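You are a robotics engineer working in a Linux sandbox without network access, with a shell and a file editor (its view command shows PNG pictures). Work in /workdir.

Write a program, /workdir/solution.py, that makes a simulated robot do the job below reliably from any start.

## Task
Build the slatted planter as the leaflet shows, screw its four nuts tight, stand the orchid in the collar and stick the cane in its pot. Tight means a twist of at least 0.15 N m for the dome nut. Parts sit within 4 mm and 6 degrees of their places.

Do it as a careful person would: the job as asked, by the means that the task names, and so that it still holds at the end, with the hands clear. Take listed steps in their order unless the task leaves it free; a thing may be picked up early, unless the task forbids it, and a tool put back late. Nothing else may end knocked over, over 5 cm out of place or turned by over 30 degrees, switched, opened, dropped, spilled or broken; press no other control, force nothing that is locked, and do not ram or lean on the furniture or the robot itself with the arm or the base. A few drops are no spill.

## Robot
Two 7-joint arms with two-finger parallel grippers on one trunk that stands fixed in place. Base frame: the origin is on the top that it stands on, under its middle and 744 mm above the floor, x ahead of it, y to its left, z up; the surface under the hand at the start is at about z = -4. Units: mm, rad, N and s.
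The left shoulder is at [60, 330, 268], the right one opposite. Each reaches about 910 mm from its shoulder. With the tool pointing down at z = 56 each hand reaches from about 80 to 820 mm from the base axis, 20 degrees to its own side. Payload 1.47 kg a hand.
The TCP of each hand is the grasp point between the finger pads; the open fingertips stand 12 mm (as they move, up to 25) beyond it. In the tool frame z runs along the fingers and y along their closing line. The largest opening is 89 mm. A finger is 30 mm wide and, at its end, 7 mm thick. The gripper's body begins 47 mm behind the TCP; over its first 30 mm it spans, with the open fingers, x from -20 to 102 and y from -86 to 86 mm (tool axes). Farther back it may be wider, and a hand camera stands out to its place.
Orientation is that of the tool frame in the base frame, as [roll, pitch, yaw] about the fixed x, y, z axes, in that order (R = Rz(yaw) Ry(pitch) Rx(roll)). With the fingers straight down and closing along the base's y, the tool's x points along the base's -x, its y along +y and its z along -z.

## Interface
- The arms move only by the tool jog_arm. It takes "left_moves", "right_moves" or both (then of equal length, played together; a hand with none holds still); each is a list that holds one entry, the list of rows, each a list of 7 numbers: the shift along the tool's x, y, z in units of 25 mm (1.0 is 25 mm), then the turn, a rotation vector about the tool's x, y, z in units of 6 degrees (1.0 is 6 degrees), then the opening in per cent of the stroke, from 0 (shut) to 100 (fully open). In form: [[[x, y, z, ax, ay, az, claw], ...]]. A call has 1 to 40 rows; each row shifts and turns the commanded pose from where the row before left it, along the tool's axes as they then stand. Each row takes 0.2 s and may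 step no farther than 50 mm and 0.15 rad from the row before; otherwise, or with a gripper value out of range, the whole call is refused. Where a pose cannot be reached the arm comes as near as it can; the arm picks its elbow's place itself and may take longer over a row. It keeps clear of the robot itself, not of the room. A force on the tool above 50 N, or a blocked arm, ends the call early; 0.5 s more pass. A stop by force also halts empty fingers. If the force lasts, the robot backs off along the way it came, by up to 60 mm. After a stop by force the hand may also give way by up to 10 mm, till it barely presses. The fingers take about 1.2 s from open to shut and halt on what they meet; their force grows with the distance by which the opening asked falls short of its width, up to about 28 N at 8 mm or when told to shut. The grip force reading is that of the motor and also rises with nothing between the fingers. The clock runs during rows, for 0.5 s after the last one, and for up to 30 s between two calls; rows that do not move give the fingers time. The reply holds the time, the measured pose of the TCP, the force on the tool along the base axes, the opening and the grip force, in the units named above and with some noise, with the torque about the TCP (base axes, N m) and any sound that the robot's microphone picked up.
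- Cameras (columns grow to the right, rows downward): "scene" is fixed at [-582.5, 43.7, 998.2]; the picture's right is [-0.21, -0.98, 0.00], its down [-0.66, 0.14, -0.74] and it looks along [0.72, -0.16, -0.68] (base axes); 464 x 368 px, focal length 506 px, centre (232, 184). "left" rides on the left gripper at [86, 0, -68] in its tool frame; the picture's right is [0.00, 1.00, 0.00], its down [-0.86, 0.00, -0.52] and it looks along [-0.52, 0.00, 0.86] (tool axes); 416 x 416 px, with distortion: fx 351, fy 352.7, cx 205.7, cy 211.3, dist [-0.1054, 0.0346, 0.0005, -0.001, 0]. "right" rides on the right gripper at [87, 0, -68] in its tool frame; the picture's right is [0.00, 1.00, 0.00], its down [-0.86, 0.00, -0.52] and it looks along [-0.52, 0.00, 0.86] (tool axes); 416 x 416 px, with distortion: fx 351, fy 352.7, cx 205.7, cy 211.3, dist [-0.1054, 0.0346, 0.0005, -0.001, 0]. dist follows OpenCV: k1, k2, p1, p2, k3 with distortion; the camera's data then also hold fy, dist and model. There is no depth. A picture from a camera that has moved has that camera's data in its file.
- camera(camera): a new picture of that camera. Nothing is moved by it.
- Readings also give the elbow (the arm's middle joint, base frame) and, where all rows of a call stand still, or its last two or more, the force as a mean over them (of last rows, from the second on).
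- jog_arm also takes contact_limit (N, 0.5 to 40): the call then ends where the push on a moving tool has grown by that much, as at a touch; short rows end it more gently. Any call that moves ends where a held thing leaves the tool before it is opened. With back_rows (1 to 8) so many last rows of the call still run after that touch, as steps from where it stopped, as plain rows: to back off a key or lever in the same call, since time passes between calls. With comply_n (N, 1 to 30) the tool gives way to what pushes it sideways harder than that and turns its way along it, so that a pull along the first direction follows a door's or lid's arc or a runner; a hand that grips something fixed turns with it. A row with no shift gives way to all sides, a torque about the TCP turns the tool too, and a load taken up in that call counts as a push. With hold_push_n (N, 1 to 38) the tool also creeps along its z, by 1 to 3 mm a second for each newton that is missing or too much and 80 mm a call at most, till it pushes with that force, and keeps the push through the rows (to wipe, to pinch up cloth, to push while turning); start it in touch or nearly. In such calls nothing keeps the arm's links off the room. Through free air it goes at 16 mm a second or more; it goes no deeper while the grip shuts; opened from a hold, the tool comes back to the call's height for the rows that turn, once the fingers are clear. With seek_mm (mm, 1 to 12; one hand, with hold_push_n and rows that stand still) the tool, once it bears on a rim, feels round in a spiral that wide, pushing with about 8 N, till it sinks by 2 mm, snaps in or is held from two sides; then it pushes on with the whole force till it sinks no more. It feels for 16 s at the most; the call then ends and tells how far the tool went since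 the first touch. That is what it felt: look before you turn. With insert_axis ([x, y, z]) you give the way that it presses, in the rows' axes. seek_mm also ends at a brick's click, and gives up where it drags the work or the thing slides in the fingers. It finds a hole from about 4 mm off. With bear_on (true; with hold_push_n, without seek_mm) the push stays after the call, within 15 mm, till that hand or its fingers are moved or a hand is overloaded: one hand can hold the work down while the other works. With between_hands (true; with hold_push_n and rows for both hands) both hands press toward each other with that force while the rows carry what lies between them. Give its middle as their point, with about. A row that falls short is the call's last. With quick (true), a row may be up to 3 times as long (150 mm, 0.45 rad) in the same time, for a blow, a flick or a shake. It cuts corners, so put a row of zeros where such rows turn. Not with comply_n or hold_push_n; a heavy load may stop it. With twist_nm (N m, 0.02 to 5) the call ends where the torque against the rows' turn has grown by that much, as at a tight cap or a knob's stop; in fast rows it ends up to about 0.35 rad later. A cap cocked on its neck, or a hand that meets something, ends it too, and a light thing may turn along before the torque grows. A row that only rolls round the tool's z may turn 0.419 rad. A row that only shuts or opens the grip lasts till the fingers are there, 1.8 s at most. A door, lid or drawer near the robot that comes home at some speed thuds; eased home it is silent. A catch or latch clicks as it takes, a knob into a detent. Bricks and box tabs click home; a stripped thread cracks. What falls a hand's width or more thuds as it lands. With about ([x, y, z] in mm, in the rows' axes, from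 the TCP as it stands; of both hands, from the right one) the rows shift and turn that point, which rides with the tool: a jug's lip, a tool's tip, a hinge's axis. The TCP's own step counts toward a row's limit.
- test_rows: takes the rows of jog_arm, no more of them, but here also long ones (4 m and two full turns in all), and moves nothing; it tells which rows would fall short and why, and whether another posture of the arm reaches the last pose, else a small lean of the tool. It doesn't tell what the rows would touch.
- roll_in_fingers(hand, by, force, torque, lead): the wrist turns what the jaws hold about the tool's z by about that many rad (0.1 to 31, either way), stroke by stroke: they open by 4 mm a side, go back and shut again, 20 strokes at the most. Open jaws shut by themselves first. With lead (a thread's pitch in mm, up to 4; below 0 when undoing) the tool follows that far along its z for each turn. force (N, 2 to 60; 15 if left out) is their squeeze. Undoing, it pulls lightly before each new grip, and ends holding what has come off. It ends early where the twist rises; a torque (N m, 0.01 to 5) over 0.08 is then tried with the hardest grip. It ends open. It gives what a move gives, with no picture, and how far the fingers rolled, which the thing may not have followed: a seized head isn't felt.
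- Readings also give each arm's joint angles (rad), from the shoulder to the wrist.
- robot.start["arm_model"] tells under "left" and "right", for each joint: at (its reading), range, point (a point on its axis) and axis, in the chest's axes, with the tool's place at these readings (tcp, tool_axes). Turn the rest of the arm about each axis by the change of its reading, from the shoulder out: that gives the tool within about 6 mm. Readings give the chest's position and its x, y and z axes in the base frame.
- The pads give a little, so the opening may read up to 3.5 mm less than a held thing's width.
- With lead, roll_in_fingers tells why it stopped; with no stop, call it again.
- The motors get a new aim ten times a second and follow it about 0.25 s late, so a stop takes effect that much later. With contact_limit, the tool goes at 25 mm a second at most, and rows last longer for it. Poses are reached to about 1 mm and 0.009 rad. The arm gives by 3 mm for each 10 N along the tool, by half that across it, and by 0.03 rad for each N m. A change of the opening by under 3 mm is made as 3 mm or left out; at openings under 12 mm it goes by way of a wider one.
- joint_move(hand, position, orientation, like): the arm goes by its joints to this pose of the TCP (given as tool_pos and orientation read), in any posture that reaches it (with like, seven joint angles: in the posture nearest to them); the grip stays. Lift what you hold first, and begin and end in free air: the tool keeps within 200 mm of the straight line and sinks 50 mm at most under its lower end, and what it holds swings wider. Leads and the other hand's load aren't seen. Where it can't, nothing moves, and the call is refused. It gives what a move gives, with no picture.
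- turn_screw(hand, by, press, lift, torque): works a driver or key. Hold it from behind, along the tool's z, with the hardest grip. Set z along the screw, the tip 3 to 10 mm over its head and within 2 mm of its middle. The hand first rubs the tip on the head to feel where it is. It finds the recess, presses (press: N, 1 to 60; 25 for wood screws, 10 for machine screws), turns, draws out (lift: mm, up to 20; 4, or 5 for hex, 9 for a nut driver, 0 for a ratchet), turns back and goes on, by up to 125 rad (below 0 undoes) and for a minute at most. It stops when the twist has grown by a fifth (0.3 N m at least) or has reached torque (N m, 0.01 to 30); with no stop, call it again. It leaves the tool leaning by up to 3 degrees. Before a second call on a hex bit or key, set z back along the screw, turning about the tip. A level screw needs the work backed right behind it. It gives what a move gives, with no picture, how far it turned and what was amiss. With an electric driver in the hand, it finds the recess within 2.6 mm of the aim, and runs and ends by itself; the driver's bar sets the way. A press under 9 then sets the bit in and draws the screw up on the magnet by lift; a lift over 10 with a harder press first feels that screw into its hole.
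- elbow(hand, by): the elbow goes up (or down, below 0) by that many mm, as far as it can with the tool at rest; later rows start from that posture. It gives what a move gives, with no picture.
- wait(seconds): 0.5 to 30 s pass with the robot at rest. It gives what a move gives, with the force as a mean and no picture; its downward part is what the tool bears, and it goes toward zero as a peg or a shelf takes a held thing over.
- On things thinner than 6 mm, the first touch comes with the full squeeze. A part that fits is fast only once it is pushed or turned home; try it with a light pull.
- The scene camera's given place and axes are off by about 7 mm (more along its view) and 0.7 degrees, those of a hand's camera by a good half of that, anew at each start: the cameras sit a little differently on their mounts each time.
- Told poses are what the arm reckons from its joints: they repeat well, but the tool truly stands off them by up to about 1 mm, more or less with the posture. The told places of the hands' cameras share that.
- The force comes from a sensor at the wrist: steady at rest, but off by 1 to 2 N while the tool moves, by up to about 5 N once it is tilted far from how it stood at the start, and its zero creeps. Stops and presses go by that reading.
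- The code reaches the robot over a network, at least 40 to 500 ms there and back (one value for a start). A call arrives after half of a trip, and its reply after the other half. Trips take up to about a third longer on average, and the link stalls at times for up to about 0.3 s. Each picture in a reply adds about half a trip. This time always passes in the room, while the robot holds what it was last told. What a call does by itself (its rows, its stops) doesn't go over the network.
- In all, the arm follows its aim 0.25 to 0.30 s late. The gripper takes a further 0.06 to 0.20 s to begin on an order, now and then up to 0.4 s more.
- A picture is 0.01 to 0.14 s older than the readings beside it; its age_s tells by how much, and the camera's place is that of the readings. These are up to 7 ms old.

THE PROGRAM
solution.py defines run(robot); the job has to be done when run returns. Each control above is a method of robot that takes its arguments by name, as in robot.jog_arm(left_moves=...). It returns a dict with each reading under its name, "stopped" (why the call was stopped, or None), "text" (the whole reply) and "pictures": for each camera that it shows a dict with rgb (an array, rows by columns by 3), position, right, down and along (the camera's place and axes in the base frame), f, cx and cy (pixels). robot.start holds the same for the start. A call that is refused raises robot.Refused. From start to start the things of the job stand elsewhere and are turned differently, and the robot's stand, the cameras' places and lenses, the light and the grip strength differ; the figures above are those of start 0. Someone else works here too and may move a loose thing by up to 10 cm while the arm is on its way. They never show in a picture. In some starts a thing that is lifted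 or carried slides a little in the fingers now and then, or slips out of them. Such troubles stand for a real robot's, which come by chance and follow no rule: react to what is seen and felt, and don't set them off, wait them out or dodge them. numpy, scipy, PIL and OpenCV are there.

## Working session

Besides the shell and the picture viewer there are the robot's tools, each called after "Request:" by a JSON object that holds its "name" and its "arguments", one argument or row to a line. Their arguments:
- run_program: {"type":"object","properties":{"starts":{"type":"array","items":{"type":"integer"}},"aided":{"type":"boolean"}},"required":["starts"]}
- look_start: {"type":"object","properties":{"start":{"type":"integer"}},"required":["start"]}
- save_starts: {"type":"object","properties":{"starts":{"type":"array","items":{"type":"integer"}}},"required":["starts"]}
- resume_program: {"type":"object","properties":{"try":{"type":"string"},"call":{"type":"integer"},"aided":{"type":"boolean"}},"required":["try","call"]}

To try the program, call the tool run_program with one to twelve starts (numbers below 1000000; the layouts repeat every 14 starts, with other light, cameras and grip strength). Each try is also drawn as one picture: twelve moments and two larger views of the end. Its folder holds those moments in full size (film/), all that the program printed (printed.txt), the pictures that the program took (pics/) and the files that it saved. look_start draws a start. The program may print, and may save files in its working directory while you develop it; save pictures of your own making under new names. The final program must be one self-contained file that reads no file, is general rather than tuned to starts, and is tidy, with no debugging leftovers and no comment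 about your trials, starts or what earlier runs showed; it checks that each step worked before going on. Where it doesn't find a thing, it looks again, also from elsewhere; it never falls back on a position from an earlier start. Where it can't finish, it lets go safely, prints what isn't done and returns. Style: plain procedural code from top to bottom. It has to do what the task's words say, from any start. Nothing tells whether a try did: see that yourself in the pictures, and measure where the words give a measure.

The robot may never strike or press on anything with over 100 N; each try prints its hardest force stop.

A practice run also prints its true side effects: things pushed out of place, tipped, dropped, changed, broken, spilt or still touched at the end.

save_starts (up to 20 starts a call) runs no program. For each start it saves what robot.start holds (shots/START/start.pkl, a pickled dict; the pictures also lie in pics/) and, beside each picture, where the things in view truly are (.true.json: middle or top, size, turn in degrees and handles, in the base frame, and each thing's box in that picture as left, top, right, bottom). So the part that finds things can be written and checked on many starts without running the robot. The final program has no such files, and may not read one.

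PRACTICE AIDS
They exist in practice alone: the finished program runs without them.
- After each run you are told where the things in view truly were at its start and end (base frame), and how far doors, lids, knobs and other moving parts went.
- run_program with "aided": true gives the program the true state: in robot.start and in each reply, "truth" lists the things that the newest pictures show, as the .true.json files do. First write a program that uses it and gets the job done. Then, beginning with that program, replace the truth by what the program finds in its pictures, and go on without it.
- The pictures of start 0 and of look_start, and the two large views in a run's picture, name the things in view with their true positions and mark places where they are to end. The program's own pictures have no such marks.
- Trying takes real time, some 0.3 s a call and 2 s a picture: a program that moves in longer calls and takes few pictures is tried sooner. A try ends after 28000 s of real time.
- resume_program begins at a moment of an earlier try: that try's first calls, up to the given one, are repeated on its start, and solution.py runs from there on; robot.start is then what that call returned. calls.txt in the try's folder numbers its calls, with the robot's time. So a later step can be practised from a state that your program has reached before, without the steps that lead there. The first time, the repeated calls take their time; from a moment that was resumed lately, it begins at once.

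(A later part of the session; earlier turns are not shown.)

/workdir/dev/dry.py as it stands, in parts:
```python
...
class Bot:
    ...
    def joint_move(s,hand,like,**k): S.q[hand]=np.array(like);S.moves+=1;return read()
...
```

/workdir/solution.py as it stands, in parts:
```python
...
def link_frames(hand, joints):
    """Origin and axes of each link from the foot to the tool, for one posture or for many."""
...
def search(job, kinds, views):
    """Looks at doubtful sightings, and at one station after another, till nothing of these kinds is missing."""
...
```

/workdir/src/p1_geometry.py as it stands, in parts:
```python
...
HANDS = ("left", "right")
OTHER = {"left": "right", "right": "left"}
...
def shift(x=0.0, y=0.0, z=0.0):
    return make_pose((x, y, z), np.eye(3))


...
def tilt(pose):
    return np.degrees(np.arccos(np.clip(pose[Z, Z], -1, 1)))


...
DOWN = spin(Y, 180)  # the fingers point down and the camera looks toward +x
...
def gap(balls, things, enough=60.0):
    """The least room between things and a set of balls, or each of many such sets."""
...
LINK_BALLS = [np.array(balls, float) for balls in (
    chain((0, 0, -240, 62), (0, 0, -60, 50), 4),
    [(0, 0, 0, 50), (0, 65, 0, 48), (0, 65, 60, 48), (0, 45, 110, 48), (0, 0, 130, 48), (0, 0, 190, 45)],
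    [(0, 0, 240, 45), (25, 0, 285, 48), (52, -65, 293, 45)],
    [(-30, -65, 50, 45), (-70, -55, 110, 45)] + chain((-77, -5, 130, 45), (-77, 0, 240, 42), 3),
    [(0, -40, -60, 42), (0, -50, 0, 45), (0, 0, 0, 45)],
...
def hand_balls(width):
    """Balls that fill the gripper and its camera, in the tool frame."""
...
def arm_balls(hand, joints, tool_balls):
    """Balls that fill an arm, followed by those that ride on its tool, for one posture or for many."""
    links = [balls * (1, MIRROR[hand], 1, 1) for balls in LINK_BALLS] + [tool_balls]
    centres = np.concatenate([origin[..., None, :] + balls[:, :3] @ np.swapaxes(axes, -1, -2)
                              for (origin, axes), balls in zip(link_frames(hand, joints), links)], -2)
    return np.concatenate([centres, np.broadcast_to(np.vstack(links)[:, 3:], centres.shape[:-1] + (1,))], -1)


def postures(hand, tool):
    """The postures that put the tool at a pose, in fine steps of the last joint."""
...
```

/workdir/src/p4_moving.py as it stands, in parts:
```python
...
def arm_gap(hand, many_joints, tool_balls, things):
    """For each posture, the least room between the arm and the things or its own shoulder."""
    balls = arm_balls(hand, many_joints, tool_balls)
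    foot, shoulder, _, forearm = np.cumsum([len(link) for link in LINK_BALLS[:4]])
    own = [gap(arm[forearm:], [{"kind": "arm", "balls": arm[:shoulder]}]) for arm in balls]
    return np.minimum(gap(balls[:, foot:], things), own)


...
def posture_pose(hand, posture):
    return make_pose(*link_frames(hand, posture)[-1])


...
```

```bash
cd /workdir/dev; cat > t25.py <<'E'
from lib import *
import re
rows=[]
for f in sorted(glob.glob('../runs/%s_start*/printed.txt'%sys.argv[1])):
    Q={};W=dict.fromkeys(HANDS,88.8);fresh={}
    for l in open(f):
        m=re.match(r'  #(\d+) \S+ (joint|jog_a) (\w) .* w (\S+) \S+ q (\[.*?\])?',l);ok=True
        if m:
            h='left' if m[3]=='l' else 'right';W[h]=float(m[4])
            if not m[5]: fresh[h]=False;continue
            q=np.array(m[5][1:-1].split(),float)
            if m[2]!='joint': Q[h]=q;fresh[h]=True;continue
        else:
            m=re.match(r"  REFUSED joint_move {'hand': '(\w+)'.*'like': array\((\[.*?\])",l);ok=False
            if not m: continue
            h=m[1];q=np.array(eval(m[2]))
        if OTHER[h] in Q and fresh[OTHER[h]] and h in Q:
            B=arm_balls(h,q,hand_balls(W[h]));O=arm_balls(OTHER[h],Q[OTHER[h]],hand_balls(W[OTHER[h]]))
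            D=cdist(B[:,:3],O[:,:3])-B[:,3:]-O[:,3];i,j=np.unravel_index(D.argmin(),D.shape)
            g=gap(B[4:,None],[dict(kind='trunk',pose=shift())],300.)
            rows.append((ok,f[-14:-12],h[0],round(D.min()),int(i),int(j),round(g.min()),int(g.argmin()+4),round(arm_gap(h,q[None],hand_balls(W[h]),[])[0]),round(tilt(posture_pose(h,q)@DOWN)),str(posture_pose(h,q)[:3,3].round())))
        if ok: Q[h]=q;fresh[h]=True
rows=sorted(set(rows))
print(np.cumsum([len(l) for l in LINK_BALLS]),len(B))
for r in rows:
    if not r[0] and r[9]<40: print(r)
A=[r for r in rows if r[0]]
for k in (3,6,8):
    print('accepted by',k)
    for r in sorted(A,key=lambda r:r[k])[:9]: print(r)
E
python3 t25.py 015
```

```text
[ 4 10 13 18 21 24] 170
(False, '18', 'l', 16, 21, 6, 46, 16, 60, 15, '[ 119. -112.  107.]')
(False, '18', 'l', 17, 21, 6, 38, 16, 60, 15, '[ 114. -109.  108.]')
(False, '18', 'r', 19, 121, 7, 48, 17, 60, 12, '[148. 217. 367.]')
(False, '18', 'r', 21, 121, 6, 52, 17, 60, 12, '[153. 214. 362.]')
(False, '18', 'r', 22, 121, 6, 52, 17, 60, 12, '[153. 214. 362.]')
(False, '19', 'r', 292, 22, 7, 174, 15, 60, 30, '[370. -93. 280.]')
(False, '20', 'l', 19, 163, 5, 109, 15, 60, 0, '[ 272. -257.  150.]')
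(False, '20', 'l', 20, 162, 12, 20, 14, 60, 13, '[-159. -269.  363.]')
(False, '21', 'l', 13, 165, 5, 117, 24, 60, 0, '[ 230. -304.  116.]')
(False, '23', 'r', 23, 70, 7, 38, 17, 60, 12, '[164. 161. 296.]')
(False, '24', 'l', 26, 163, 10, 59, 17, 60, 12, '[ 137. -136.  362.]')
(False, '24', 'r', 18, 163, 10, 55, 17, 60, 12, '[134. 145. 366.]')
(False, '24', 'r', 19, 163, 10, 55, 17, 60, 12, '[134. 143. 362.]')
(False, '24', 'r', 20, 163, 10, 57, 17, 60, 12, '[140. 147. 365.]')
accepted by 3
(True, '15', 'r', 18, 70, 9, 44, 17, 60, 12, '[117. 140. 363.]')
(True, '20', 'l', 18, 70, 5, 98, 15, 60, 12, '[ 258. -343.  234.]')
(True, '24', 'r', 27, 163, 9, 79, 15, 60, 12, '[186. 266. 359.]')
(True, '24', 'r', 31, 163, 9, 84, 15, 60, 12, '[190. 266. 364.]')
(True, '24', 'r', 32, 163, 9, 80, 15, 60, 12, '[190. 267. 365.]')
(True, '19', 'r', 33, 163, 5, 81, 11, 60, 0, '[270. 353. 109.]')
(True, '24', 'l', 33, 70, 5, 68, 11, 60, 12, '[ 272. -284.  206.]')
(True, '15', 'l', 34, 163, 5, 81, 15, 60, 12, '[ 264. -252.  208.]')
(True, '15', 'l', 36, 164, 5, 108, 11, 60, 15, '[ 231. -278.  199.]')
accepted by 6
(True, '14', 'r', 199, 21, 5, 16, 68, 60, 15, '[128. -41. 109.]')
(True, '16', 'r', 73, 70, 7, 25, 163, 60, 12, '[142. 112. 293.]')
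(True, '16', 'r', 75, 69, 7, 25, 163, 60, 12, '[142. 111. 298.]')
(True, '16', 'r', 71, 69, 7, 26, 163, 60, 12, '[142. 114. 297.]')
(True, '23', 'r', 61, 24, 7, 31, 22, 60, 12, '[154. 127. 363.]')
(True, '23', 'r', 63, 60, 7, 31, 22, 60, 12, '[153. 125. 358.]')
(True, '25', 'r', 87, 21, 7, 35, 20, 60, 0, '[137.  90. 111.]')
(True, '18', 'l', 164, 163, 5, 37, 70, 60, 0, '[186.   1. 107.]')
(True, '17', 'r', 88, 121, 6, 40, 139, 60, 75, '[147. 134. 284.]')
accepted by 8
(True, '18', 'l', 311, 165, 10, 89, 93, 33, 12, '[110. 136. 295.]')
(True, '18', 'l', 312, 165, 10, 89, 93, 33, 12, '[110. 136. 295.]')
(True, '24', 'r', 400, 19, 6, 87, 24, 33, 15, '[ 200. -329.  108.]')
(True, '25', 'r', 460, 5, 7, 162, 52, 33, 0, '[ 193. -427.  184.]')
(True, '15', 'r', 447, 5, 7, 174, 6, 34, 12, '[ 145. -418.  293.]')
(True, '24', 'r', 398, 19, 6, 78, 24, 34, 15, '[ 198. -328.   97.]')
(True, '25', 'r', 461, 5, 7, 96, 52, 34, 0, '[ 191. -430.  113.]')
(True, '18', 'l', 316, 165, 10, 90, 93, 35, 13, '[107. 139. 297.]')
(True, '21', 'r', 447, 5, 7, 173, 6, 36, 12, '[ 144. -420.  301.]')
```

```bash
cd /workdir; cat > dev/x3.py <<'E'
def run(robot):
    R=[robot.start]
    def q(h): return np.array(R[0][h+'_joint angles'])
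    def go(h,g,tag=''):
        p=posture_pose(h,g);s=q(h);path=np.linspace(s,g,30);A=link_frames(h,path)[-1]
        up=A[1][0].T@[0,0,1];tl=np.degrees(np.arccos(np.clip((A[1]@up)[:,2],-1,1)))
        dev=norm(A[0]-np.linspace(A[0][0],A[0][-1],30),axis=1).max()
        try: R[0]=robot.joint_move(hand=h,position=p[:3,3].tolist(),orientation=Rotation.from_matrix(p[:3,:3]).as_euler('xyz').tolist(),like=list(map(float,g)));ok=True
        except robot.Refused as e: ok=False
        print(tag,h,ok,np.round(g,2),p[:3,3].round(),'tiltmax %.0f end %.0f abs %.0f dev %.0f sink %.0f'%(tl.max(),tl[-1],tilt(p@DOWN),dev,A[0][[0,-1],2].min()-A[0][:,2].min()),np.round(q(h)-g,2) if ok else '',R[0]['time_s'])
        return ok
    def toward(h,g,tag):
        for _ in range(6):
            s=q(h)
            for f in (1,.85,.7,.55,.4,.25,.12):
                if go(h,s+f*(g-s),tag+' %.2f'%f): break
            else: return
            if f==1: return
    s0=q('right')
    toward('right',np.array([0.72,-0.33,-0.26,2.47,1.39,-0.1,1.27]),'A')
    toward('right',np.array([0.3,-0.2,0,1.9,0,1.44,1.27]),'B')
    toward('right',np.array([0.0,-0.2,0,1.9,0,0.92,2.6]),'C')
    toward('right',np.array([0.0,-0.2,0,1.9,0,0.92,-2.6]),'D')
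    toward('left',np.array([-0.5,-0.2,0,1.9,0,0.92,2.6]),'E')
    toward('left',np.array([-0.5,-0.2,0,1.9,0,0.92,-2.6]),'F')
    toward('left',np.array([-0.5,-0.9,-0.52,2.7,2.78,-1.27,1.6]),'G')
    print(robot.test_rows(right_moves=[[[0,0,0,0,0,3,0]]*3])['text'])
    print(' '*2500)
E
cat src/p1*.py dev/x3.py > solution.py; for s in 16 17 23 24 25; do echo == $s; grep -v ' err' runs/015_start$s/printed.txt | grep -B9 -A2 -m1 Trouble | sed -E 's/M \[.*\] q7/q7/' | cut -c1-200; done; grep -c NEWPOS runs/015*/printed.txt
```

```text
== 16
  #282 pic
  fit holder (343.5 -534.6 -6.9 h68.9 t0.0) d[ 1.76 -0.99 -0.13  0.    0.01 -3.05] share 0.94 [0.1s]
  fit cane (343.6 -534.5 -4.0 h0.0 t2.8) d[ 0.08  0.13 -0.08  2.5   1.16 -0.  ] share 0.97 [0.1s]
  #283 586s jog_a r [ 347.9 -539.3  222.5] F [-0.3, 0.8, -0.2] q7 -0.101 w 29.1 0.2 q    
  #284 587s jog_a r [ 352.5 -543.3  166.5] F [-0.5, 0.4, -0.4] q7 -0.103 w 29.1 0.1 q    
  #285 590s jog_a r [ 352.1 -542.9  136.3] F [0.0, 0.7, -0.2] q7 -0.103 w 29.1 0.0 q  {'contact_limit': 5}  
  #286 592s jog_a r [ 352.2 -542.7  137.1] F [-0.4, 0.6, 0.0] q7 -0.103 w 13.9 27.6 q    
  #287 593s jog_a r [ 352.7 -544.5  179.7] F [-0.5, 0.8, -0.3] q7 -0.103 w 0.0 20.5 q   STOP stopped in row 6 (right hand): the held thing left the tool; the commanded pose is now the measured one 
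  NEWPOS orchid cane [345.0, -541.0, 63.0] -104.0 6 [14.0, 14.0, 130.0]
Trouble with the cane: stopped in row 6 (right hand): the held thing left the tool; the commanded pose is now the measured one
  #288 596s jog_a r [ 352.7 -544.5  179.8] F [-0.5, 0.6, -0.5] q7 -0.103 w 88.7 0.2 q    
  #289 598s joint r [ 583.  -544.2  294.4] F [-0.5, 0.8, -0.3] q7 -0.374 w 88.7 0.1 q [-0.33  0.52 -0.04  1.11 -0.05  1.7  -0.37]   
== 17
  #84 234s joint l [335.9 691.1 111.9] F [0.2, -0.3, -0.2] q7 -1.391 w 60.0 0.2 q [-0.86  0.12 -0.05  2.27  0.    0.76 -1.39]   
  #85 pic
  fit slat (342.1 685.7 -1.1 h153.7 t0.0) d[ 0.23  1.6  -0.42 -0.   -0.01  0.71] share 0.99 [0.1s]
  #86 238s jog_a l [334.4 691.  111.9] F [0.5, 0.0, -0.1] q7 -1.393 w 32.0 0.0 q    
  #87 240s jog_a l [333.7 689.5  56.4] F [0.5, -0.1, -0.3] q7 -1.393 w 32.0 0.0 q    
  NEWPOS dark slat [379.0, 641.0, 6.0] -26.0 0 [148.0, 18.0, 14.0]
  #88 243s jog_a l [333.8 689.9  27.3] F [0.3, -0.1, -0.2] q7 -1.398 w 32.0 0.0 q  {'contact_limit': 5}  
  NEWPOS dark slat [406.0, 609.0, 6.0] -26.0 0 [148.0, 18.0, 14.0]
  #89 245s jog_a l [333.7 689.7  27. ] F [0.4, -0.1, -0.1] q7 -1.398 w 0.0 20.0 q    
Trouble with a slat of layer 1: the fingers did not close on the slat
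  #90 248s jog_a l [334.  689.5 114.5] F [0.3, -0.2, -0.5] q7 -1.384 w 0.0 20.1 q    
  #91 251s jog_a l [334.1 689.7 114.6] F [0.4, -0.1, -0.3] q7 -1.384 w 88.8 0.1 q    
== 23
  best_hold 2.48 right (376.0 189.0 -7.4 h15.0 t0.0) pick 1.22 grasp (-9.0 0.0 27.8 h180.0 t0.0) [0.2s]
  #59 146s jog_a r [415.1  35.6 187.2] F [0.1, -0.3, 0.1] q7 2.426 w 60.0 0.0 q    
  #60 149s joint r [367.2 187.1 105.5] F [0.1, -0.1, 0.2] q7 0.812 w 60.0 0.2 q [ 0.97  0.57  0.08  1.62 -0.06  0.96  0.81]   
  #61 pic
  fit slat (374.8 188.1 -7.5 h13.5 t0.0) d[-1.34 -0.53 -0.13 -0.   -0.01 -1.51] share 1.00 [0.2s]
  #62 151s jog_a r [368.  186.8 105.3] F [0.3, -0.1, 0.2] q7 0.805 w 32.0 0.1 q    
  #63 152s jog_a r [367.  186.3  51.1] F [0.2, -0.1, 0.3] q7 0.841 w 32.0 0.1 q    
  NEWPOS dark slat [329.0, 150.0, 0.0] 14.0 0 [148.0, 18.0, 14.0]
  #64 155s jog_a r [366.4 186.5  31.7] F [0.2, -0.1, 0.2] q7 0.845 w 32.0 0.1 q  {'contact_limit': 5} STOP stopped in row 10 (right hand): the force on the tool changed by as much as was asked; the co
Trouble with a slat of layer 1: stopped in row 10 (right hand): the force on the tool changed by as much as was asked; the commanded pose now lies on the row's line, as far along as the tool got
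  #65 158s jog_a r [366.2 186.2 119.7] F [0.3, -0.3, -0.1] q7 0.836 w 32.0 0.0 q    
  #66 160s jog_a r [366.3 186.3 119.6] F [0.3, -0.2, 0.0] q7 0.836 w 88.7 0.0 q    
== 24
  best_hold 5.53 right (178.0 -372.0 -5.5 h63.0 t0.0) pick 4.38 grasp (28.5 0.0 31.1 h0.0 t15.0) [0.1s]
  #217 490s jog_a r [ 321.8 -133.7  175.3] F [0.2, -0.2, -0.9] q7 0.674 w 60.0 0.0 q    
  #218 493s joint r [ 468.5 -162.2  201.4] F [0.3, -0.1, -0.9] q7 0.096 w 60.0 0.1 q [ 0.52 -0.32  0.    2.67  1.46  0.07  0.1 ]   
  #219 495s joint r [ 200.2 -327.5  107.8] F [0.0, -0.3, -0.8] q7 -0.499 w 60.0 0.1 q [ 0.5  -0.21 -0.09  2.74  2.89 -0.83 -0.5 ]   
  #220 pic
  fit slat (179.8 -370.8 -5.3 h63.9 t0.0) d[ 1.9  -1.1   0.23  0.   -0.    0.87] share 1.00 [0.1s]
  #221 498s jog_a r [ 200.6 -327.4  107.7] F [-0.1, -0.4, -0.6] q7 -0.496 w 32.0 0.0 q    
  #222 499s jog_a r [ 195.5 -338.3   55.5] F [-0.1, -0.2, -0.8] q7 -0.45 w 32.0 0.1 q    
  #223 502s jog_a r [ 195.  -339.3   48.4] F [0.0, -0.2, -0.6] q7 -0.436 w 32.0 0.0 q  {'contact_limit': 5}  
Trouble with a slat of layer 4: the arm fell short
  #224 504s joint r [ 200.8 -327.7   97. ] F [-0.1, -0.2, -1.0] q7 -0.496 w 32.0 0.0 q [ 0.5  -0.17 -0.08  2.75  2.89 -0.79 -0.5 ]   
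  #225 507s joint r [ 562.8 -513.5  377.5] F [0.0, -0.3, -1.3] q7 -0.222 w 32.0 0.1 q [-0.3  -0.31 -0.12  2.31  1.42  0.46 -0.22]   
== 25
  #124 267s joint r [ 400.3 -310.1  180.2] F [0.2, -0.1, 0.1] q7 -0.63 w 60.0 0.0 q [ 0.05 -0.27  0.02  2.44 -0.03  1.11 -0.63]   
  #125 268s joint r [ 328.9 -390.1  112.7] F [0.4, -0.3, 0.0] q7 -0.176 w 60.0 0.1 q [-0.28 -0.27  0.09  2.65 -0.02  1.02 -0.18]   
  #126 pic
  fit slat (313.4 -388.6 -1.0 h-0.7 t0.0) d[ 3.35  1.44 -0.55 -0.    0.01 -0.67] share 1.00 [0.1s]
  #127 270s jog_a r [ 329.2 -389.8  112.9] F [0.5, -0.3, -0.1] q7 -0.176 w 32.0 0.1 q    
  #128 271s jog_a r [ 318.7 -388.7   59.3] F [0.3, -0.2, 0.3] q7 -0.152 w 32.0 0.0 q    
  NEWPOS pale slat [337.0, -397.0, 6.0] -1.0 0 [148.0, 18.0, 14.0]
  #129 274s jog_a r [ 314.2 -388.5   41.3] F [-0.4, 0.0, 4.1] q7 -0.143 w 32.0 0.3 q  {'contact_limit': 5} STOP stopped in row 9 (right hand): the force on the tool changed by as much as was asked; th
  NEWPOS pale slat [386.0, -413.0, 6.0] -1.0 0 [148.0, 18.0, 14.0]
Trouble with a slat of layer 2: stopped in row 9 (right hand): the force on the tool changed by as much as was asked; the commanded pose now lies on the row's line, as far along as the tool got
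  #130 276s jog_a r [ 335.5 -388.7  126.8] F [0.4, -0.2, 0.2] q7 -0.166 w 32.0 0.0 q    
  #131 278s jog_a r [ 335.6 -389.   126.7] F [0.3, 0.2, 0.3] q7 -0.166 w 88.8 0.0 q    
runs/015_start14/printed.txt:13
runs/015_start15/printed.txt:7
runs/015_start16/printed.txt:13
runs/015_start17/printed.txt:14
runs/015_start18/printed.txt:9
runs/015_start19/printed.txt:13
runs/015_start20/printed.txt:3
runs/015_start21/printed.txt:7
runs/015_start22/printed.txt:8
runs/015_start23/printed.txt:13
runs/015_start24/printed.txt:9
runs/015_start25/printed.txt:9
```

Request:
{"name": "resume_program", "arguments": {
  "try": "015_start22",
  "call": 210
}}

```text
start 22: the program crashed; ended at 402 s after 0 calls; force stops 0; side effects: slat is still touched; picture: runs/016_start22/film.png
truly, at the start (base frame, mm): planter frame middle [467.0, -45.0, 48.0], turned 158.0 degrees; dark slat middle [190.0, 140.0, 3.0], turned -35.0 degrees; dark slat middle [372.0, 144.0, 3.0], turned -103.0 degrees; pale slat middle [247.0, -138.0, 3.0], turned -178.0 degrees; pale slat middle [475.0, -253.0, 3.0], turned 36.0 degrees; dark slat middle [236.0, -22.0, 3.0], turned -76.0 degrees; dark slat middle [256.0, 383.0, 3.0], turned 112.0 degrees; pale slat middle [343.0, -514.0, 3.0], turned 13.0 degrees; dark slat middle [557.0, 282.0, 3.0], turned 95.0 degrees; dark slat middle [449.0, 368.0, 3.0], turned -178.0 degrees; potted orchid middle [526.0, -403.0, 99.0], turned -166.0 degrees; orchid cane middle [324.0, -397.0, 65.0], turned -84.0 degrees; dome nut middle [309.0, 38.0, 5.0], turned 85.0 degrees; dome nut middle [325.0, -51.0, 5.0], turned 53.0 degrees; dome nut middle [337.0, 422.0, 5.0], turned -101.0 degrees; dome nut middle [543.0, 161.0, 5.0], turned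 -35.0 degrees
truly, at the end (base frame, mm): planter frame middle [469.0, -45.0, 48.0], turned 157.0 degrees; dark slat middle [418.0, -23.0, 57.0], turned -113.0 degrees; dark slat middle [417.0, -23.0, 29.0], turned -113.0 degrees; pale slat middle [491.0, 6.0, 71.0], turned 158.0 degrees; pale slat middle [491.0, 6.0, 43.0], turned -23.0 degrees; dark slat middle [521.0, -67.0, 29.0], turned -113.0 degrees; dark slat middle [256.0, 383.0, 3.0], turned 112.0 degrees; pale slat middle [448.0, -97.0, 43.0], turned -23.0 degrees; pale slat middle [206.0, -321.0, 158.0], turned -55.0 degrees; dark slat middle [557.0, 282.0, 3.0], turned 95.0 degrees; dark slat middle [521.0, -67.0, 57.0], turned 68.0 degrees; potted orchid middle [526.0, -403.0, 99.0], turned -166.0 degrees; orchid cane middle [324.0, -397.0, 65.0], turned -84.0 degrees; dome nut middle [309.0, 38.0, 5.0], turned 85.0 degrees; dome nut middle [325.0, -51.0, 5.0], turned 53.0 degrees; dome nut middle [337.0, 422.0, 5.0], turned -101.0 degrees
Traceback (most recent call last):
  File "solution.py", line 317, in run
    toward('right',np.array([0.72,-0.33,-0.26,2.47,1.39,-0.1,1.27]),'A')
    ~~~~~~^^^^^^^^^^^^^^^^^^^^^^^^^^^^^^^^^^^^^^^^^^^^^^^^^^^^^^^^^^^^^^
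  File "solution.py", line 313, in toward
    if go(h,s+f*(g-s),tag+' %.2f'%f): break
       ~~^^^^^^^^^^^^^^^^^^^^^^^^^^^
  File "solution.py", line 302, in go
    p=posture_pose(h,g);s=q(h);path=np.linspace(s,g,30);A=link_frames(h,path)[-1]
      ^^^^^^^^^^^^
NameError: name 'posture_pose' is not defined
```

```bash
cd /workdir; cat src/p[1-4]*.py dev/x3.py > solution.py; for s in 14 15 16 17 18 19 20 21 22 23 24 25; do echo == $s; grep NEWPOS runs/015_start$s/printed.txt | awk '{z=$6+0; if (z<20 || $3!="slat") print}' | cut -c1-70; grep -E '^  fit (slat|orchid|cane)' runs/015_start$s/printed.txt | python3 -c "
import sys,re
for l in sys.stdin:
    d=list(map(float,re.search(r'd\[(.*?)\]',l)[1].split()));sh=float(re.search(r'share (\S+)',l)[1]);z=float(l.split()[4])
    if z>15 and (sh<.62 or max(map(abs,d))>2.2): print(l,end='')
"; done
```

```text
== 14
  NEWPOS potted orchid [350.0, -40.0, 99.0] -1.0 0 [146.0, 55.0, 206.0
  NEWPOS potted orchid [480.0, -155.0, 125.0] -51.0 0 [146.0, 55.0, 20
  NEWPOS orchid cane [486.0, -163.0, 151.0] 20.0 0 [14.0, 14.0, 130.0]
  fit cane (484.1 -163.7 244.3 h68.9 t0.8) d[ 2.69  0.1   0.28 -0.36 -1.47  0.  ] share 0.97 [0.1s]
== 15
  fit slat (343.1 -106.9 123.8 h-27.8 t0.2) d[ 0.06  1.3   0.19 -0.05  0.3   0.37] share 0.52 [0.2s]
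  fit slat (343.5 -106.0 124.1 h-26.7 t0.7) d[-0.02  2.27  0.46 -0.4  -0.08  1.4 ] share 0.98 [0.1s]
  fit slat (291.6 -204.3 120.8 h151.9 t0.8) d[ 0.06 -0.96 -3.93  0.05 -0.82  0.6 ] share 0.96 [0.2s]
  fit slat (263.2 -129.2 125.1 h61.6 t0.8) d[ 0.09  2.24 -0.29 -0.14  0.61  0.89] share 0.86 [0.1s]
  fit slat (340.8 -104.2 125.1 h-28.4 t0.9) d[ 1.08  0.94  0.68 -0.06  0.54 -0.52] share 0.57 [0.1s]
  fit slat (340.9 -102.7 125.6 h-27.0 t0.5) d[ 0.39  2.32  1.12 -0.2  -0.5   0.86] share 0.87 [0.1s]
  fit slat (289.9 -206.4 127.9 h-27.7 t2.0) d[ 0.53 -2.45  2.74  0.11 -2.04  0.75] share 0.74 [0.2s]
== 16
  NEWPOS dark slat [248.0, 11.0, 1.0] -174.0 0 [148.0, 18.0, 14.0]
  NEWPOS potted orchid [245.0, -123.0, 123.0] 106.0 0 [146.0, 55.0, 20
  NEWPOS orchid cane [345.0, -541.0, 63.0] -104.0 6 [14.0, 14.0, 130.0
== 17
  NEWPOS dark slat [379.0, 641.0, 6.0] -26.0 0 [148.0, 18.0, 14.0]
  NEWPOS dark slat [406.0, 609.0, 6.0] -26.0 0 [148.0, 18.0, 14.0]
  NEWPOS potted orchid [468.0, 144.0, 128.0] -5.0 0 [146.0, 55.0, 206.
  NEWPOS orchid cane [477.0, 143.0, 154.0] -33.0 1 [14.0, 14.0, 130.0]
  fit cane (474.2 144.4 142.3 h55.3 t1.7) d[-1.82  3.24  0.21  1.51  0.96  0.  ] share 0.78 [0.1s]
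== 18
== 19
  NEWPOS pale slat [360.0, 119.0, 5.0] -45.0 0 [148.0, 18.0, 14.0]
  NEWPOS potted orchid [427.0, -103.0, 127.0] -88.0 0 [146.0, 55.0, 20
  NEWPOS orchid cane [425.0, -112.0, 153.0] -85.0 2 [14.0, 14.0, 130.0
== 20
  NEWPOS dome nut [116.0, -191.0, -1.0] 94.0 0 [23.0, 23.0, 18.0]
  NEWPOS leaflet [567.0, -351.0, 123.0] -101.0 0 [420.0, 193.0, 265.0]
  NEWPOS dark slat [520.0, 159.0, -3.0] 135.0 0 [148.0, 18.0, 14.0]
== 21
== 22
  NEWPOS pale slat [207.0, -320.0, 3.0] -55.0 0 [148.0, 18.0, 14.0]
== 23
  NEWPOS dark slat [329.0, 150.0, 0.0] 14.0 0 [148.0, 18.0, 14.0]
  NEWPOS potted orchid [409.0, -96.0, 122.0] 18.0 0 [146.0, 55.0, 206.
  NEWPOS orchid cane [416.0, -93.0, 148.0] -83.0 2 [14.0, 14.0, 130.0]
== 24
  NEWPOS potted orchid [468.0, -563.0, 98.0] -89.0 2 [146.0, 55.0, 206
  NEWPOS pale slat [600.0, 240.0, 1.0] -45.0 0 [148.0, 18.0, 14.0]
== 25
  NEWPOS pale slat [337.0, -397.0, 6.0] -1.0 0 [148.0, 18.0, 14.0]
  NEWPOS pale slat [386.0, -413.0, 6.0] -1.0 0 [148.0, 18.0, 14.0]
```

Request:
{"name": "resume_program", "arguments": {
  "try": "015_start22",
  "call": 210
}}

```text
start 22: the program ran to its end; ended at 439 s after 36 calls; force stops 0; side effects: slat is still touched; picture: runs/017_start22/film.png
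truly, at the start (base frame, mm): planter frame middle [467.0, -45.0, 48.0], turned 158.0 degrees; dark slat middle [190.0, 140.0, 3.0], turned -35.0 degrees; dark slat middle [372.0, 144.0, 3.0], turned -103.0 degrees; pale slat middle [247.0, -138.0, 3.0], turned -178.0 degrees; pale slat middle [475.0, -253.0, 3.0], turned 36.0 degrees; dark slat middle [236.0, -22.0, 3.0], turned -76.0 degrees; dark slat middle [256.0, 383.0, 3.0], turned 112.0 degrees; pale slat middle [343.0, -514.0, 3.0], turned 13.0 degrees; dark slat middle [557.0, 282.0, 3.0], turned 95.0 degrees; dark slat middle [449.0, 368.0, 3.0], turned -178.0 degrees; potted orchid middle [526.0, -403.0, 99.0], turned -166.0 degrees; orchid cane middle [324.0, -397.0, 65.0], turned -84.0 degrees; dome nut middle [309.0, 38.0, 5.0], turned 85.0 degrees; dome nut middle [325.0, -51.0, 5.0], turned 53.0 degrees; dome nut middle [337.0, 422.0, 5.0], turned -101.0 degrees; dome nut middle [543.0, 161.0, 5.0], turned -35.0 degrees
truly, at the end (base frame, mm): planter frame middle [469.0, -45.0, 48.0], turned 157.0 degrees; dark slat middle [418.0, -23.0, 57.0], turned -113.0 degrees; dark slat middle [417.0, -23.0, 29.0], turned -113.0 degrees; pale slat middle [491.0, 6.0, 71.0], turned 158.0 degrees; pale slat middle [491.0, 6.0, 43.0], turned -23.0 degrees; dark slat middle [521.0, -67.0, 29.0], turned -113.0 degrees; dark slat middle [256.0, 383.0, 3.0], turned 112.0 degrees; pale slat middle [448.0, -97.0, 43.0], turned -23.0 degrees; pale slat middle [596.0, -325.0, 401.0], turned -35.0 degrees; dark slat middle [557.0, 282.0, 3.0], turned 95.0 degrees; dark slat middle [521.0, -67.0, 57.0], turned 68.0 degrees; potted orchid middle [526.0, -403.0, 99.0], turned -166.0 degrees; dome nut middle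 [309.0, 38.0, 5.0], turned 85.0 degrees; dome nut middle [325.0, -51.0, 5.0], turned 53.0 degrees; dome nut middle [337.0, 422.0, 5.0], turned -101.0 degrees; dome nut middle [543.0, 161.0, 5.0], turned -35.0 degrees
```

```bash
cd /workdir; cut -c1-400 runs/017_start22/printed.txt | head -70
```

```text
A 1.00 right False [ 0.72 -0.33 -0.26  2.47  1.39 -0.1   1.27] [ 548. -196.  316.] tiltmax 58 end 58 abs 58 dev 95 sink 1  401.9
A 0.85 right False [ 0.74 -0.38 -0.3   2.51  1.6  -0.25  1.32] [ 532. -248.  305.] tiltmax 57 end 57 abs 57 dev 71 sink 1  401.9
A 0.70 right True [ 0.77 -0.43 -0.34  2.54  1.81 -0.39  1.37] [ 501. -295.  282.] tiltmax 52 end 52 abs 52 dev 49 sink 1 [-0.04  0.01  0.03  0.    0.    0.01  0.01] 403.9
A 1.00 right True [ 0.72 -0.33 -0.26  2.47  1.39 -0.1   1.27] [ 548. -196.  316.] tiltmax 19 end 19 abs 58 dev 9 sink 0 [ 0.01  0.   -0.01  0.   -0.01 -0.01  0.01] 405.2
B 1.00 right False [ 0.3  -0.2   0.    1.9   0.    1.44  1.27] [ 461. -206.  352.] tiltmax 57 end 57 abs 0 dev 127 sink 0  405.2
B 0.85 right False [ 0.36 -0.22 -0.04  1.99  0.21  1.21  1.27] [ 478. -145.  349.] tiltmax 44 end 44 abs 15 dev 98 sink 0  405.2
B 0.70 right False [ 0.43 -0.24 -0.08  2.07  0.41  0.98  1.27] [ 497. -102.  357.] tiltmax 33 end 33 abs 29 dev 69 sink 0  405.2
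B 0.55 right False [ 0.49 -0.26 -0.12  2.16  0.62  0.74  1.27] [518. -82. 368.] tiltmax 23 end 23 abs 42 dev 44 sink 0  405.2
B 0.40 right True [ 0.56 -0.28 -0.16  2.24  0.83  0.51  1.27] [538. -87. 372.] tiltmax 14 end 14 abs 51 dev 24 sink 0 [ 0.01  0.   -0.01 -0.   -0.01  0.    0.  ] 407.1
B 1.00 right True [ 0.3  -0.2   0.    1.9   0.    1.44  1.27] [ 461. -206.  352.] tiltmax 51 end 51 abs 0 dev 44 sink 3 [-0.01  0.    0.   -0.    0.    0.   -0.  ] 409.0
C 1.00 right True [ 0.   -0.2   0.    1.9   0.    0.92  2.6 ] [ 592. -330.  422.] tiltmax 30 end 30 abs 30 dev 15 sink 0 [ 0.02  0.   -0.01 -0.   -0.01  0.    0.01] 411.3
D 1.00 right False [ 0.   -0.2   0.    1.9   0.    0.92 -2.6 ] [ 592. -330.  422.] tiltmax 60 end 30 abs 30 dev 0 sink 0  411.3
D 0.85 right False [ 0.   -0.2  -0.    1.9  -0.    0.92 -1.82] [ 592. -330.  422.] tiltmax 60 end 47 abs 30 dev 0 sink 0  411.3
D 0.70 right True [ 0.01 -0.2  -0.    1.9  -0.    0.92 -1.04] [ 592. -330.  422.] tiltmax 60 end 58 abs 30 dev 0 sink 0 [-0.  0.  0. -0.  0.  0. -0.] 416.3
D 1.00 right True [ 0.   -0.2   0.    1.9   0.    0.92 -2.6 ] [ 592. -330.  422.] tiltmax 41 end 41 abs 30 dev 0 sink 0 [ 0.02 -0.   -0.02  0.   -0.   -0.01  0.  ] 418.8
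E 1.00 left True [-0.5  -0.2   0.    1.9   0.    0.92  2.6 ] [527. 585. 422.] tiltmax 30 end 30 abs 30 dev 54 sink 1 [-0.04 -0.    0.04  0.    0.01 -0.   -0.01] 423.2
F 1.00 left True [-0.5  -0.2   0.    1.9   0.    0.92 -2.6 ] [527. 585. 422.] tiltmax 60 end 30 abs 30 dev 0 sink 0 [ 0.06 -0.   -0.06 -0.   -0.01  0.    0.01] 429.8
G 1.00 left False [-0.5  -0.9  -0.52  2.7   2.78 -1.27  1.6 ] [ 69. 454. 213.] tiltmax 110 end 32 abs 3 dev 311 sink 0  429.8
G 0.85 left True [-0.49 -0.8  -0.45  2.58  2.36 -0.94  0.97] [ 85. 617. 259.] tiltmax 110 end 15 abs 32 dev 253 sink 0 [-0.01 -0.    0.01  0.    0.01  0.01 -0.01] 434.7
G 1.00 left False [-0.5  -0.9  -0.52  2.7   2.78 -1.27  1.6 ] [ 69. 454. 213.] tiltmax 35 end 35 abs 3 dev 12 sink 0  434.7
G 0.85 left True [-0.5  -0.88 -0.51  2.68  2.72 -1.22  1.5 ] [ 69. 479. 214.] tiltmax 30 end 30 abs 5 dev 9 sink 0 [-0.03  0.01  0.01 -0.    0.01  0.01 -0.02] 436.1
G 1.00 left False [-0.5  -0.9  -0.52  2.7   2.78 -1.27  1.6 ] [ 69. 454. 213.] tiltmax 6 end 6 abs 3 dev 0 sink 0  436.1
G 0.85 left True [-0.5  -0.9  -0.52  2.7   2.77 -1.26  1.58] [ 69. 458. 213.] tiltmax 5 end 5 abs 3 dev 0 sink 0 [-0.03  0.01  0.02 -0.    0.01  0.01 -0.03] 437.0
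G 1.00 left False [-0.5  -0.9  -0.52  2.7   2.78 -1.27  1.6 ] [ 69. 454. 213.] tiltmax 1 end 1 abs 3 dev 0 sink 0  437.0
G 0.85 left False [-0.51 -0.9  -0.52  2.7   2.78 -1.27  1.59] [ 69. 455. 213.] tiltmax 1 end 1 abs 3 dev 0 sink 0  437.0
G 0.70 left False [-0.51 -0.89 -0.51  2.7   2.78 -1.26  1.59] [ 69. 455. 213.] tiltmax 1 end 1 abs 3 dev 0 sink 0  437.0
G 0.55 left False [-0.52 -0.89 -0.51  2.7   2.78 -1.26  1.58] [ 69. 455. 213.] tiltmax 1 end 1 abs 3 dev 0 sink 0  437.0
G 0.40 left True [-0.52 -0.89 -0.51  2.7   2.78 -1.26  1.57] [ 69. 456. 213.] tiltmax 0 end 0 abs 3 dev 0 sink 0 [-0.02  0.01  0.   -0.    0.01  0.   -0.02] 438.1
G 1.00 left False [-0.5  -0.9  -0.52  2.7   2.78 -1.27  1.6 ] [ 69. 454. 213.] tiltmax 0 end 0 abs 3 dev 0 sink 0  438.1
G 0.85 left False [-0.51 -0.9  -0.52  2.7   2.78 -1.27  1.59] [ 69. 454. 213.] tiltmax 0 end 0 abs 3 dev 0 sink 0  438.1
G 0.70 left False [-0.51 -0.89 -0.52  2.7   2.78 -1.27  1.59] [ 69. 455. 213.] tiltmax 0 end 0 abs 3 dev 0 sink 0  438.1
G 0.55 left False [-0.52 -0.89 -0.51  2.7   2.78 -1.26  1.58] [ 69. 455. 213.] tiltmax 0 end 0 abs 3 dev 0 sink 0  438.1
G 0.40 left False [-0.52 -0.89 -0.51  2.7   2.79 -1.26  1.57] [ 69. 455. 213.] tiltmax 0 end 0 abs 3 dev 0 sink 0  438.1
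G 0.25 left False [-0.53 -0.89 -0.51  2.7   2.79 -1.26  1.56] [ 69. 455. 213.] tiltmax 0 end 0 abs 3 dev 0 sink 0  438.1
G 0.12 left False [-0.54 -0.89 -0.51  2.7   2.79 -1.26  1.56] [ 69. 455. 212.] tiltmax 0 end 0 abs 3 dev 0 sink 0  438.1
every row is in reach
                                                                                                                                                                                                                                                                                                                                                                                                                
```

```bash
cd /workdir/dev; cat > t26.py <<'E'
from lib import *
def own(h,q,w):
    B=arm_balls(h,q,hand_balls(w));A,O=B[18:],B[:10];D=cdist(A[:,:3],O[:,:3])-A[:,3:]-O[:,3];i,j=np.unravel_index(D.argmin(),D.shape);print(q,posture_pose(h,q)[:3,3],D.min(),i+18,j)
own('left',np.array([-0.52,-0.89,-0.51,2.7,2.78,-1.26,1.57]),32)
q=np.array([0.5,-0.17,-0.08,2.75,2.89,-0.79,-0.5]);p=posture_pose('right',q);own('right',q,32)
for z in (50,73):
    Q=postures('right',p@shift(z=z));own('right',Q[norm(Q-q,axis=1).argmin()],32)
E
python3 t26.py; cd ..; f(){ grep -v ' err' $1 | sed -E 's/M \[.*\] q7/q7/' | cut -c1-190; }; f runs/015_start24/printed.txt | grep -B7 -A2 'NEWPOS potted'; echo; f runs/015_start23/printed.txt | sed -n '/^STEP 15/,/^Trouble/p' | head -48 | grep -v joint; f runs/015_start16/printed.txt | sed -n '/call 311/,+14p'
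```

```text
[-0.52 -0.89 -0.51  2.7   2.78 -1.26  1.57] [ 68.58 455.99 212.19] 25.44971532691214 163 4
[ 0.5  -0.17 -0.08  2.75  2.89 -0.79 -0.5 ] [ 197.57 -328.26   96.87] 33.952034293475094 70 2
[ 0.75 -0.02 -0.34  2.81  2.82 -0.59 -0.43] [ 191.43 -339.99   48.65] 20.07535308686127 70 1
[ 0.57  0.06 -0.17  2.82  2.8  -0.49 -0.4 ] [ 188.6  -345.38   26.47] 16.615829334105868 70 1
  #52 120s joint r [327.7 -83.7 204.1] F [-0.1, -0.1, 0.0] q7 -0.698 w 88.8 0.0 q [ 0.72 -0.21  0.1   2.31 -0.13  1.2  -0.7 ]   
  #53 pic
  sightings frame 0.72(326,-183,174) [0.5s]
  fit frame (328.1 -181.4 -3.2 h175.5 t0.2) d[-0.96 -1.78  2.78 -0.16 -0.12  1.52] share 0.91 [0.3s]
  fit frame (328.1 -181.4 -3.2 h175.5 t0.2) d[-0.   -0.01  0.01 -0.01  0.01  0.01] share 0.91 [0.3s]
  #54 122s joint r [327.3 -73.  253.4] F [-0.1, -0.2, -0.1] q7 -0.7 w 88.8 0.1 q [ 0.73 -0.22  0.11  2.18 -0.12  1.34 -0.7 ]   
  #55 126s joint r [ 411.7 -333.6  151.7] F [0.4, 2.0, 5.8] q7 -2.707 w 88.8 0.0 q [-0.52  0.53  0.09  1.88  0.59  1.87 -2.71]   
  NEWPOS potted orchid [468.0, -563.0, 98.0] -89.0 2 [146.0, 55.0, 206.0]
  #56 pic
  sightings frame 0.76(322,-184,177) [0.4s]

STEP 15 the orchid call 314 real 957s
  best_hold 3.19 right (498.0 -488.0 -7.4 h-126.0 t0.0) pick 3.08 grasp (7.6 -0.0 110.3 h180.0 t40.0) [0.0s]
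  #315 633s jog_a r [474.1 -77.  186.9] F [0.0, -0.1, 0.2] q7 -0.784 w 66.8 0.1 q    
  #318 pic
  fit orchid (498.5 -487.3 -7.0 h-125.9 t0.0) d[-0.84 -0.02  0.37 -0.    0.04  0.12] share 0.76 [0.2s]
  best_hold 1.77 right (498.5 -487.3 -7.0 h68.0 t0.0) pick 1.69 grasp (1.6 -0.0 110.4 h180.0 t20.0) [0.0s]
  #321 pic
  fit orchid (498.7 -487.7 -7.1 h68.0 t0.0) d[-0.3  -0.37 -0.06 -0.02  0.04 -0.  ] share 0.82 [0.2s]
  #322 645s jog_a r [ 513.5 -460.1  183.4] F [0.0, -0.2, 0.1] q7 -1.045 w 66.8 0.0 q    
  #323 648s jog_a r [ 508.8 -468.9  157.5] F [0.2, -0.2, 0.7] q7 -1.038 w 66.8 0.1 q  {'contact_limit': 5} STOP stopped in row 12 (right hand): the force on the tool changed by as much as wa
Trouble with the orchid: stopped in row 12 (right hand): the force on the tool changed by as much as was asked; the commanded pose now lies on the row's line, as far along as the tool got
STEP 15 the orchid call 346 real 1020s
  best_hold 1.90 right (498.0 -484.0 -7.4 h-132.0 t0.0) pick 1.83 grasp (1.6 -0.0 110.4 h180.0 t20.0) [0.0s]
  #347 717s jog_a r [326.1 140.  294. ] F [0.1, 0.1, 0.0] q7 1.452 w 66.8 0.1 q    
  #350 pic
  fit orchid (499.5 -486.1 -7.2 h-132.0 t0.0) d[ 0.57  2.56  0.17 -0.    0.04  0.02] share 0.91 [0.2s]
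  best_hold 3.39 right (499.5 -486.1 -7.2 h-146.0 t0.0) pick 3.28 grasp (7.6 -0.0 110.3 h180.0 t40.0) [0.0s]
  #352 pic
  fit orchid (499.6 -486.2 -7.2 h-146.0 t0.0) d[-0.06  0.07  0.07  0.01  0.04  0.02] share 0.69 [0.3s]
  #353 726s jog_a r [ 446.8 -518.7  167.6] F [0.3, 0.1, 0.0] q7 1.178 w 66.8 0.1 q    
  #354 733s jog_a r [ 493.  -490.2  103.9] F [0.3, 0.1, 0.0] q7 1.004 w 66.8 0.0 q  {'contact_limit': 5}  
  #355 734s jog_a r [ 492.8 -490.3  104. ] F [0.0, -0.1, 0.2] q7 1.005 w 51.7 27.8 q    
  #356 736s jog_a r [ 492.8 -490.9  148.5] F [0.5, 0.2, -1.2] q7 1.169 w 51.7 27.6 q    
  #359 pic
  fit orchid (415.6 -92.7 133.5 h-2.6 t0.9) d[-1.1  -0.15  0.6  -0.07  0.77  0.  ] share 0.69 [0.3s]
  fit frame (416.9 -93.3 -7.6 h177.2 t0.0) d[-0.28  0.2   0.03  0.02 -0.02 -0.18] share 0.62 [0.5s]
  #360 742s jog_a r [424.6 -93.7 243.9] F [0.0, 0.1, -1.2] q7 0.447 w 51.7 27.4 q    
  #361 744s jog_a r [424.6 -94.  159.4] F [0.2, 0.1, -0.9] q7 0.391 w 51.7 27.6 q    
  #362 745s jog_a r [424.4 -94.2 142.9] F [0.1, -0.2, -1.2] q7 0.382 w 51.7 27.5 q    
  #363 748s jog_a r [424.5 -93.8 134.3] F [0.3, 0.0, -1.1] q7 0.377 w 51.7 27.6 q  {'contact_limit': 3}  
  #364 749s jog_a r [425.2 -93.7 130.1] F [0.4, 0.0, -0.2] q7 0.375 w 51.7 27.1 q  {'contact_limit': 3} STOP stopped in row 6 (right hand): the force on the tool changed by as much as was as
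  #365 751s jog_a r [425.2 -93.7 130.1] F [0.1, 0.0, -0.2] q7 0.375 w 66.8 0.0 q    
  NEWPOS potted orchid [409.0, -96.0, 122.0] 18.0 0 [146.0, 55.0, 206.0]
  #366 753s jog_a r [478.3 -97.4 195.9] F [0.3, 0.2, -0.2] q7 0.403 w 66.8 0.2 q    
  #367 pic
  fit frame (418.6 -93.3 -6.9 h-178.3 t0.1) d[-1.65 -0.07  0.65 -0.04 -0.03  4.48] share 0.49 [0.8s]
  sightings frame  [0.4s]
  sightings frame  [0.6s]
STEP 16 the cane call 311 real 929s
  best_hold 0.77 right (342.0 -536.0 -3.8 h0.0 t0.0) pick 0.05 grasp (6.1 -3.5 141.0 h150.0 t0.0) [0.1s]
  #312 651s jog_a r [144.  109.7 294.7] F [-0.1, 0.6, -0.4] q7 -2.316 w 60.1 0.0 q    
  #313 654s joint r [ 426.7 -183.3  290.8] F [-0.5, 0.5, -0.6] q7 -1.225 w 60.1 0.0 q [ 0.98 -0.46 -0.48  2.29 -0.3   1.14 -1.23]   
  #314 657s joint r [ 348.4 -540.2  222. ] F [-0.1, 0.5, -0.7] q7 -0.101 w 60.1 0.1 q [-0.61 -0.37 -0.02  2.43 -0.01  1.09 -0.1 ]   
  #315 pic
  fit holder (343.7 -535.6 -7.1 h68.7 t0.0) d[ 0.95 -1.48 -0.35  0.01  0.01 -3.27] share 0.92 [0.1s]
  fit cane (344.1 -534.4 -4.2 h0.1 t6.0) d[ 0.44  1.16 -0.01  5.6   2.15 -0.  ] share 0.94 [0.1s]
  best_hold 0.77 right (344.1 -534.4 -4.2 h0.1 t6.0) pick 0.05 grasp (6.1 -3.5 141.0 h150.0 t0.0) [0.1s]
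  #316 660s joint r [ 358.5 -559.5  220.3] F [-0.3, 0.7, -0.5] q7 -0.183 w 60.1 0.1 q [-0.67 -0.23 -0.01  2.29  0.05  1.17 -0.18]   
  #317 pic
  fit holder (343.5 -535.3 -7.5 h68.4 t0.0) d[ 0.19  0.3  -0.39  0.    0.01 -0.36] share 0.85 [0.1s]
  fit cane (344.0 -534.5 -4.6 h0.1 t5.9) d[ 0.55  0.79 -0.09  5.47  2.12 -0.  ] share 0.97 [0.1s]
  best_hold 0.77 right (344.0 -534.5 -4.6 h0.1 t5.9) pick 0.05 grasp (6.1 -3.5 141.0 h150.0 t0.0) [0.1s]
  #318 662s joint r [ 358.5 -559.5  220.2] F [-0.7, 0.8, -0.5] q7 -0.183 w 60.1 0.0 q [-0.67 -0.23 -0.01  2.29  0.05  1.17 -0.18]   
```

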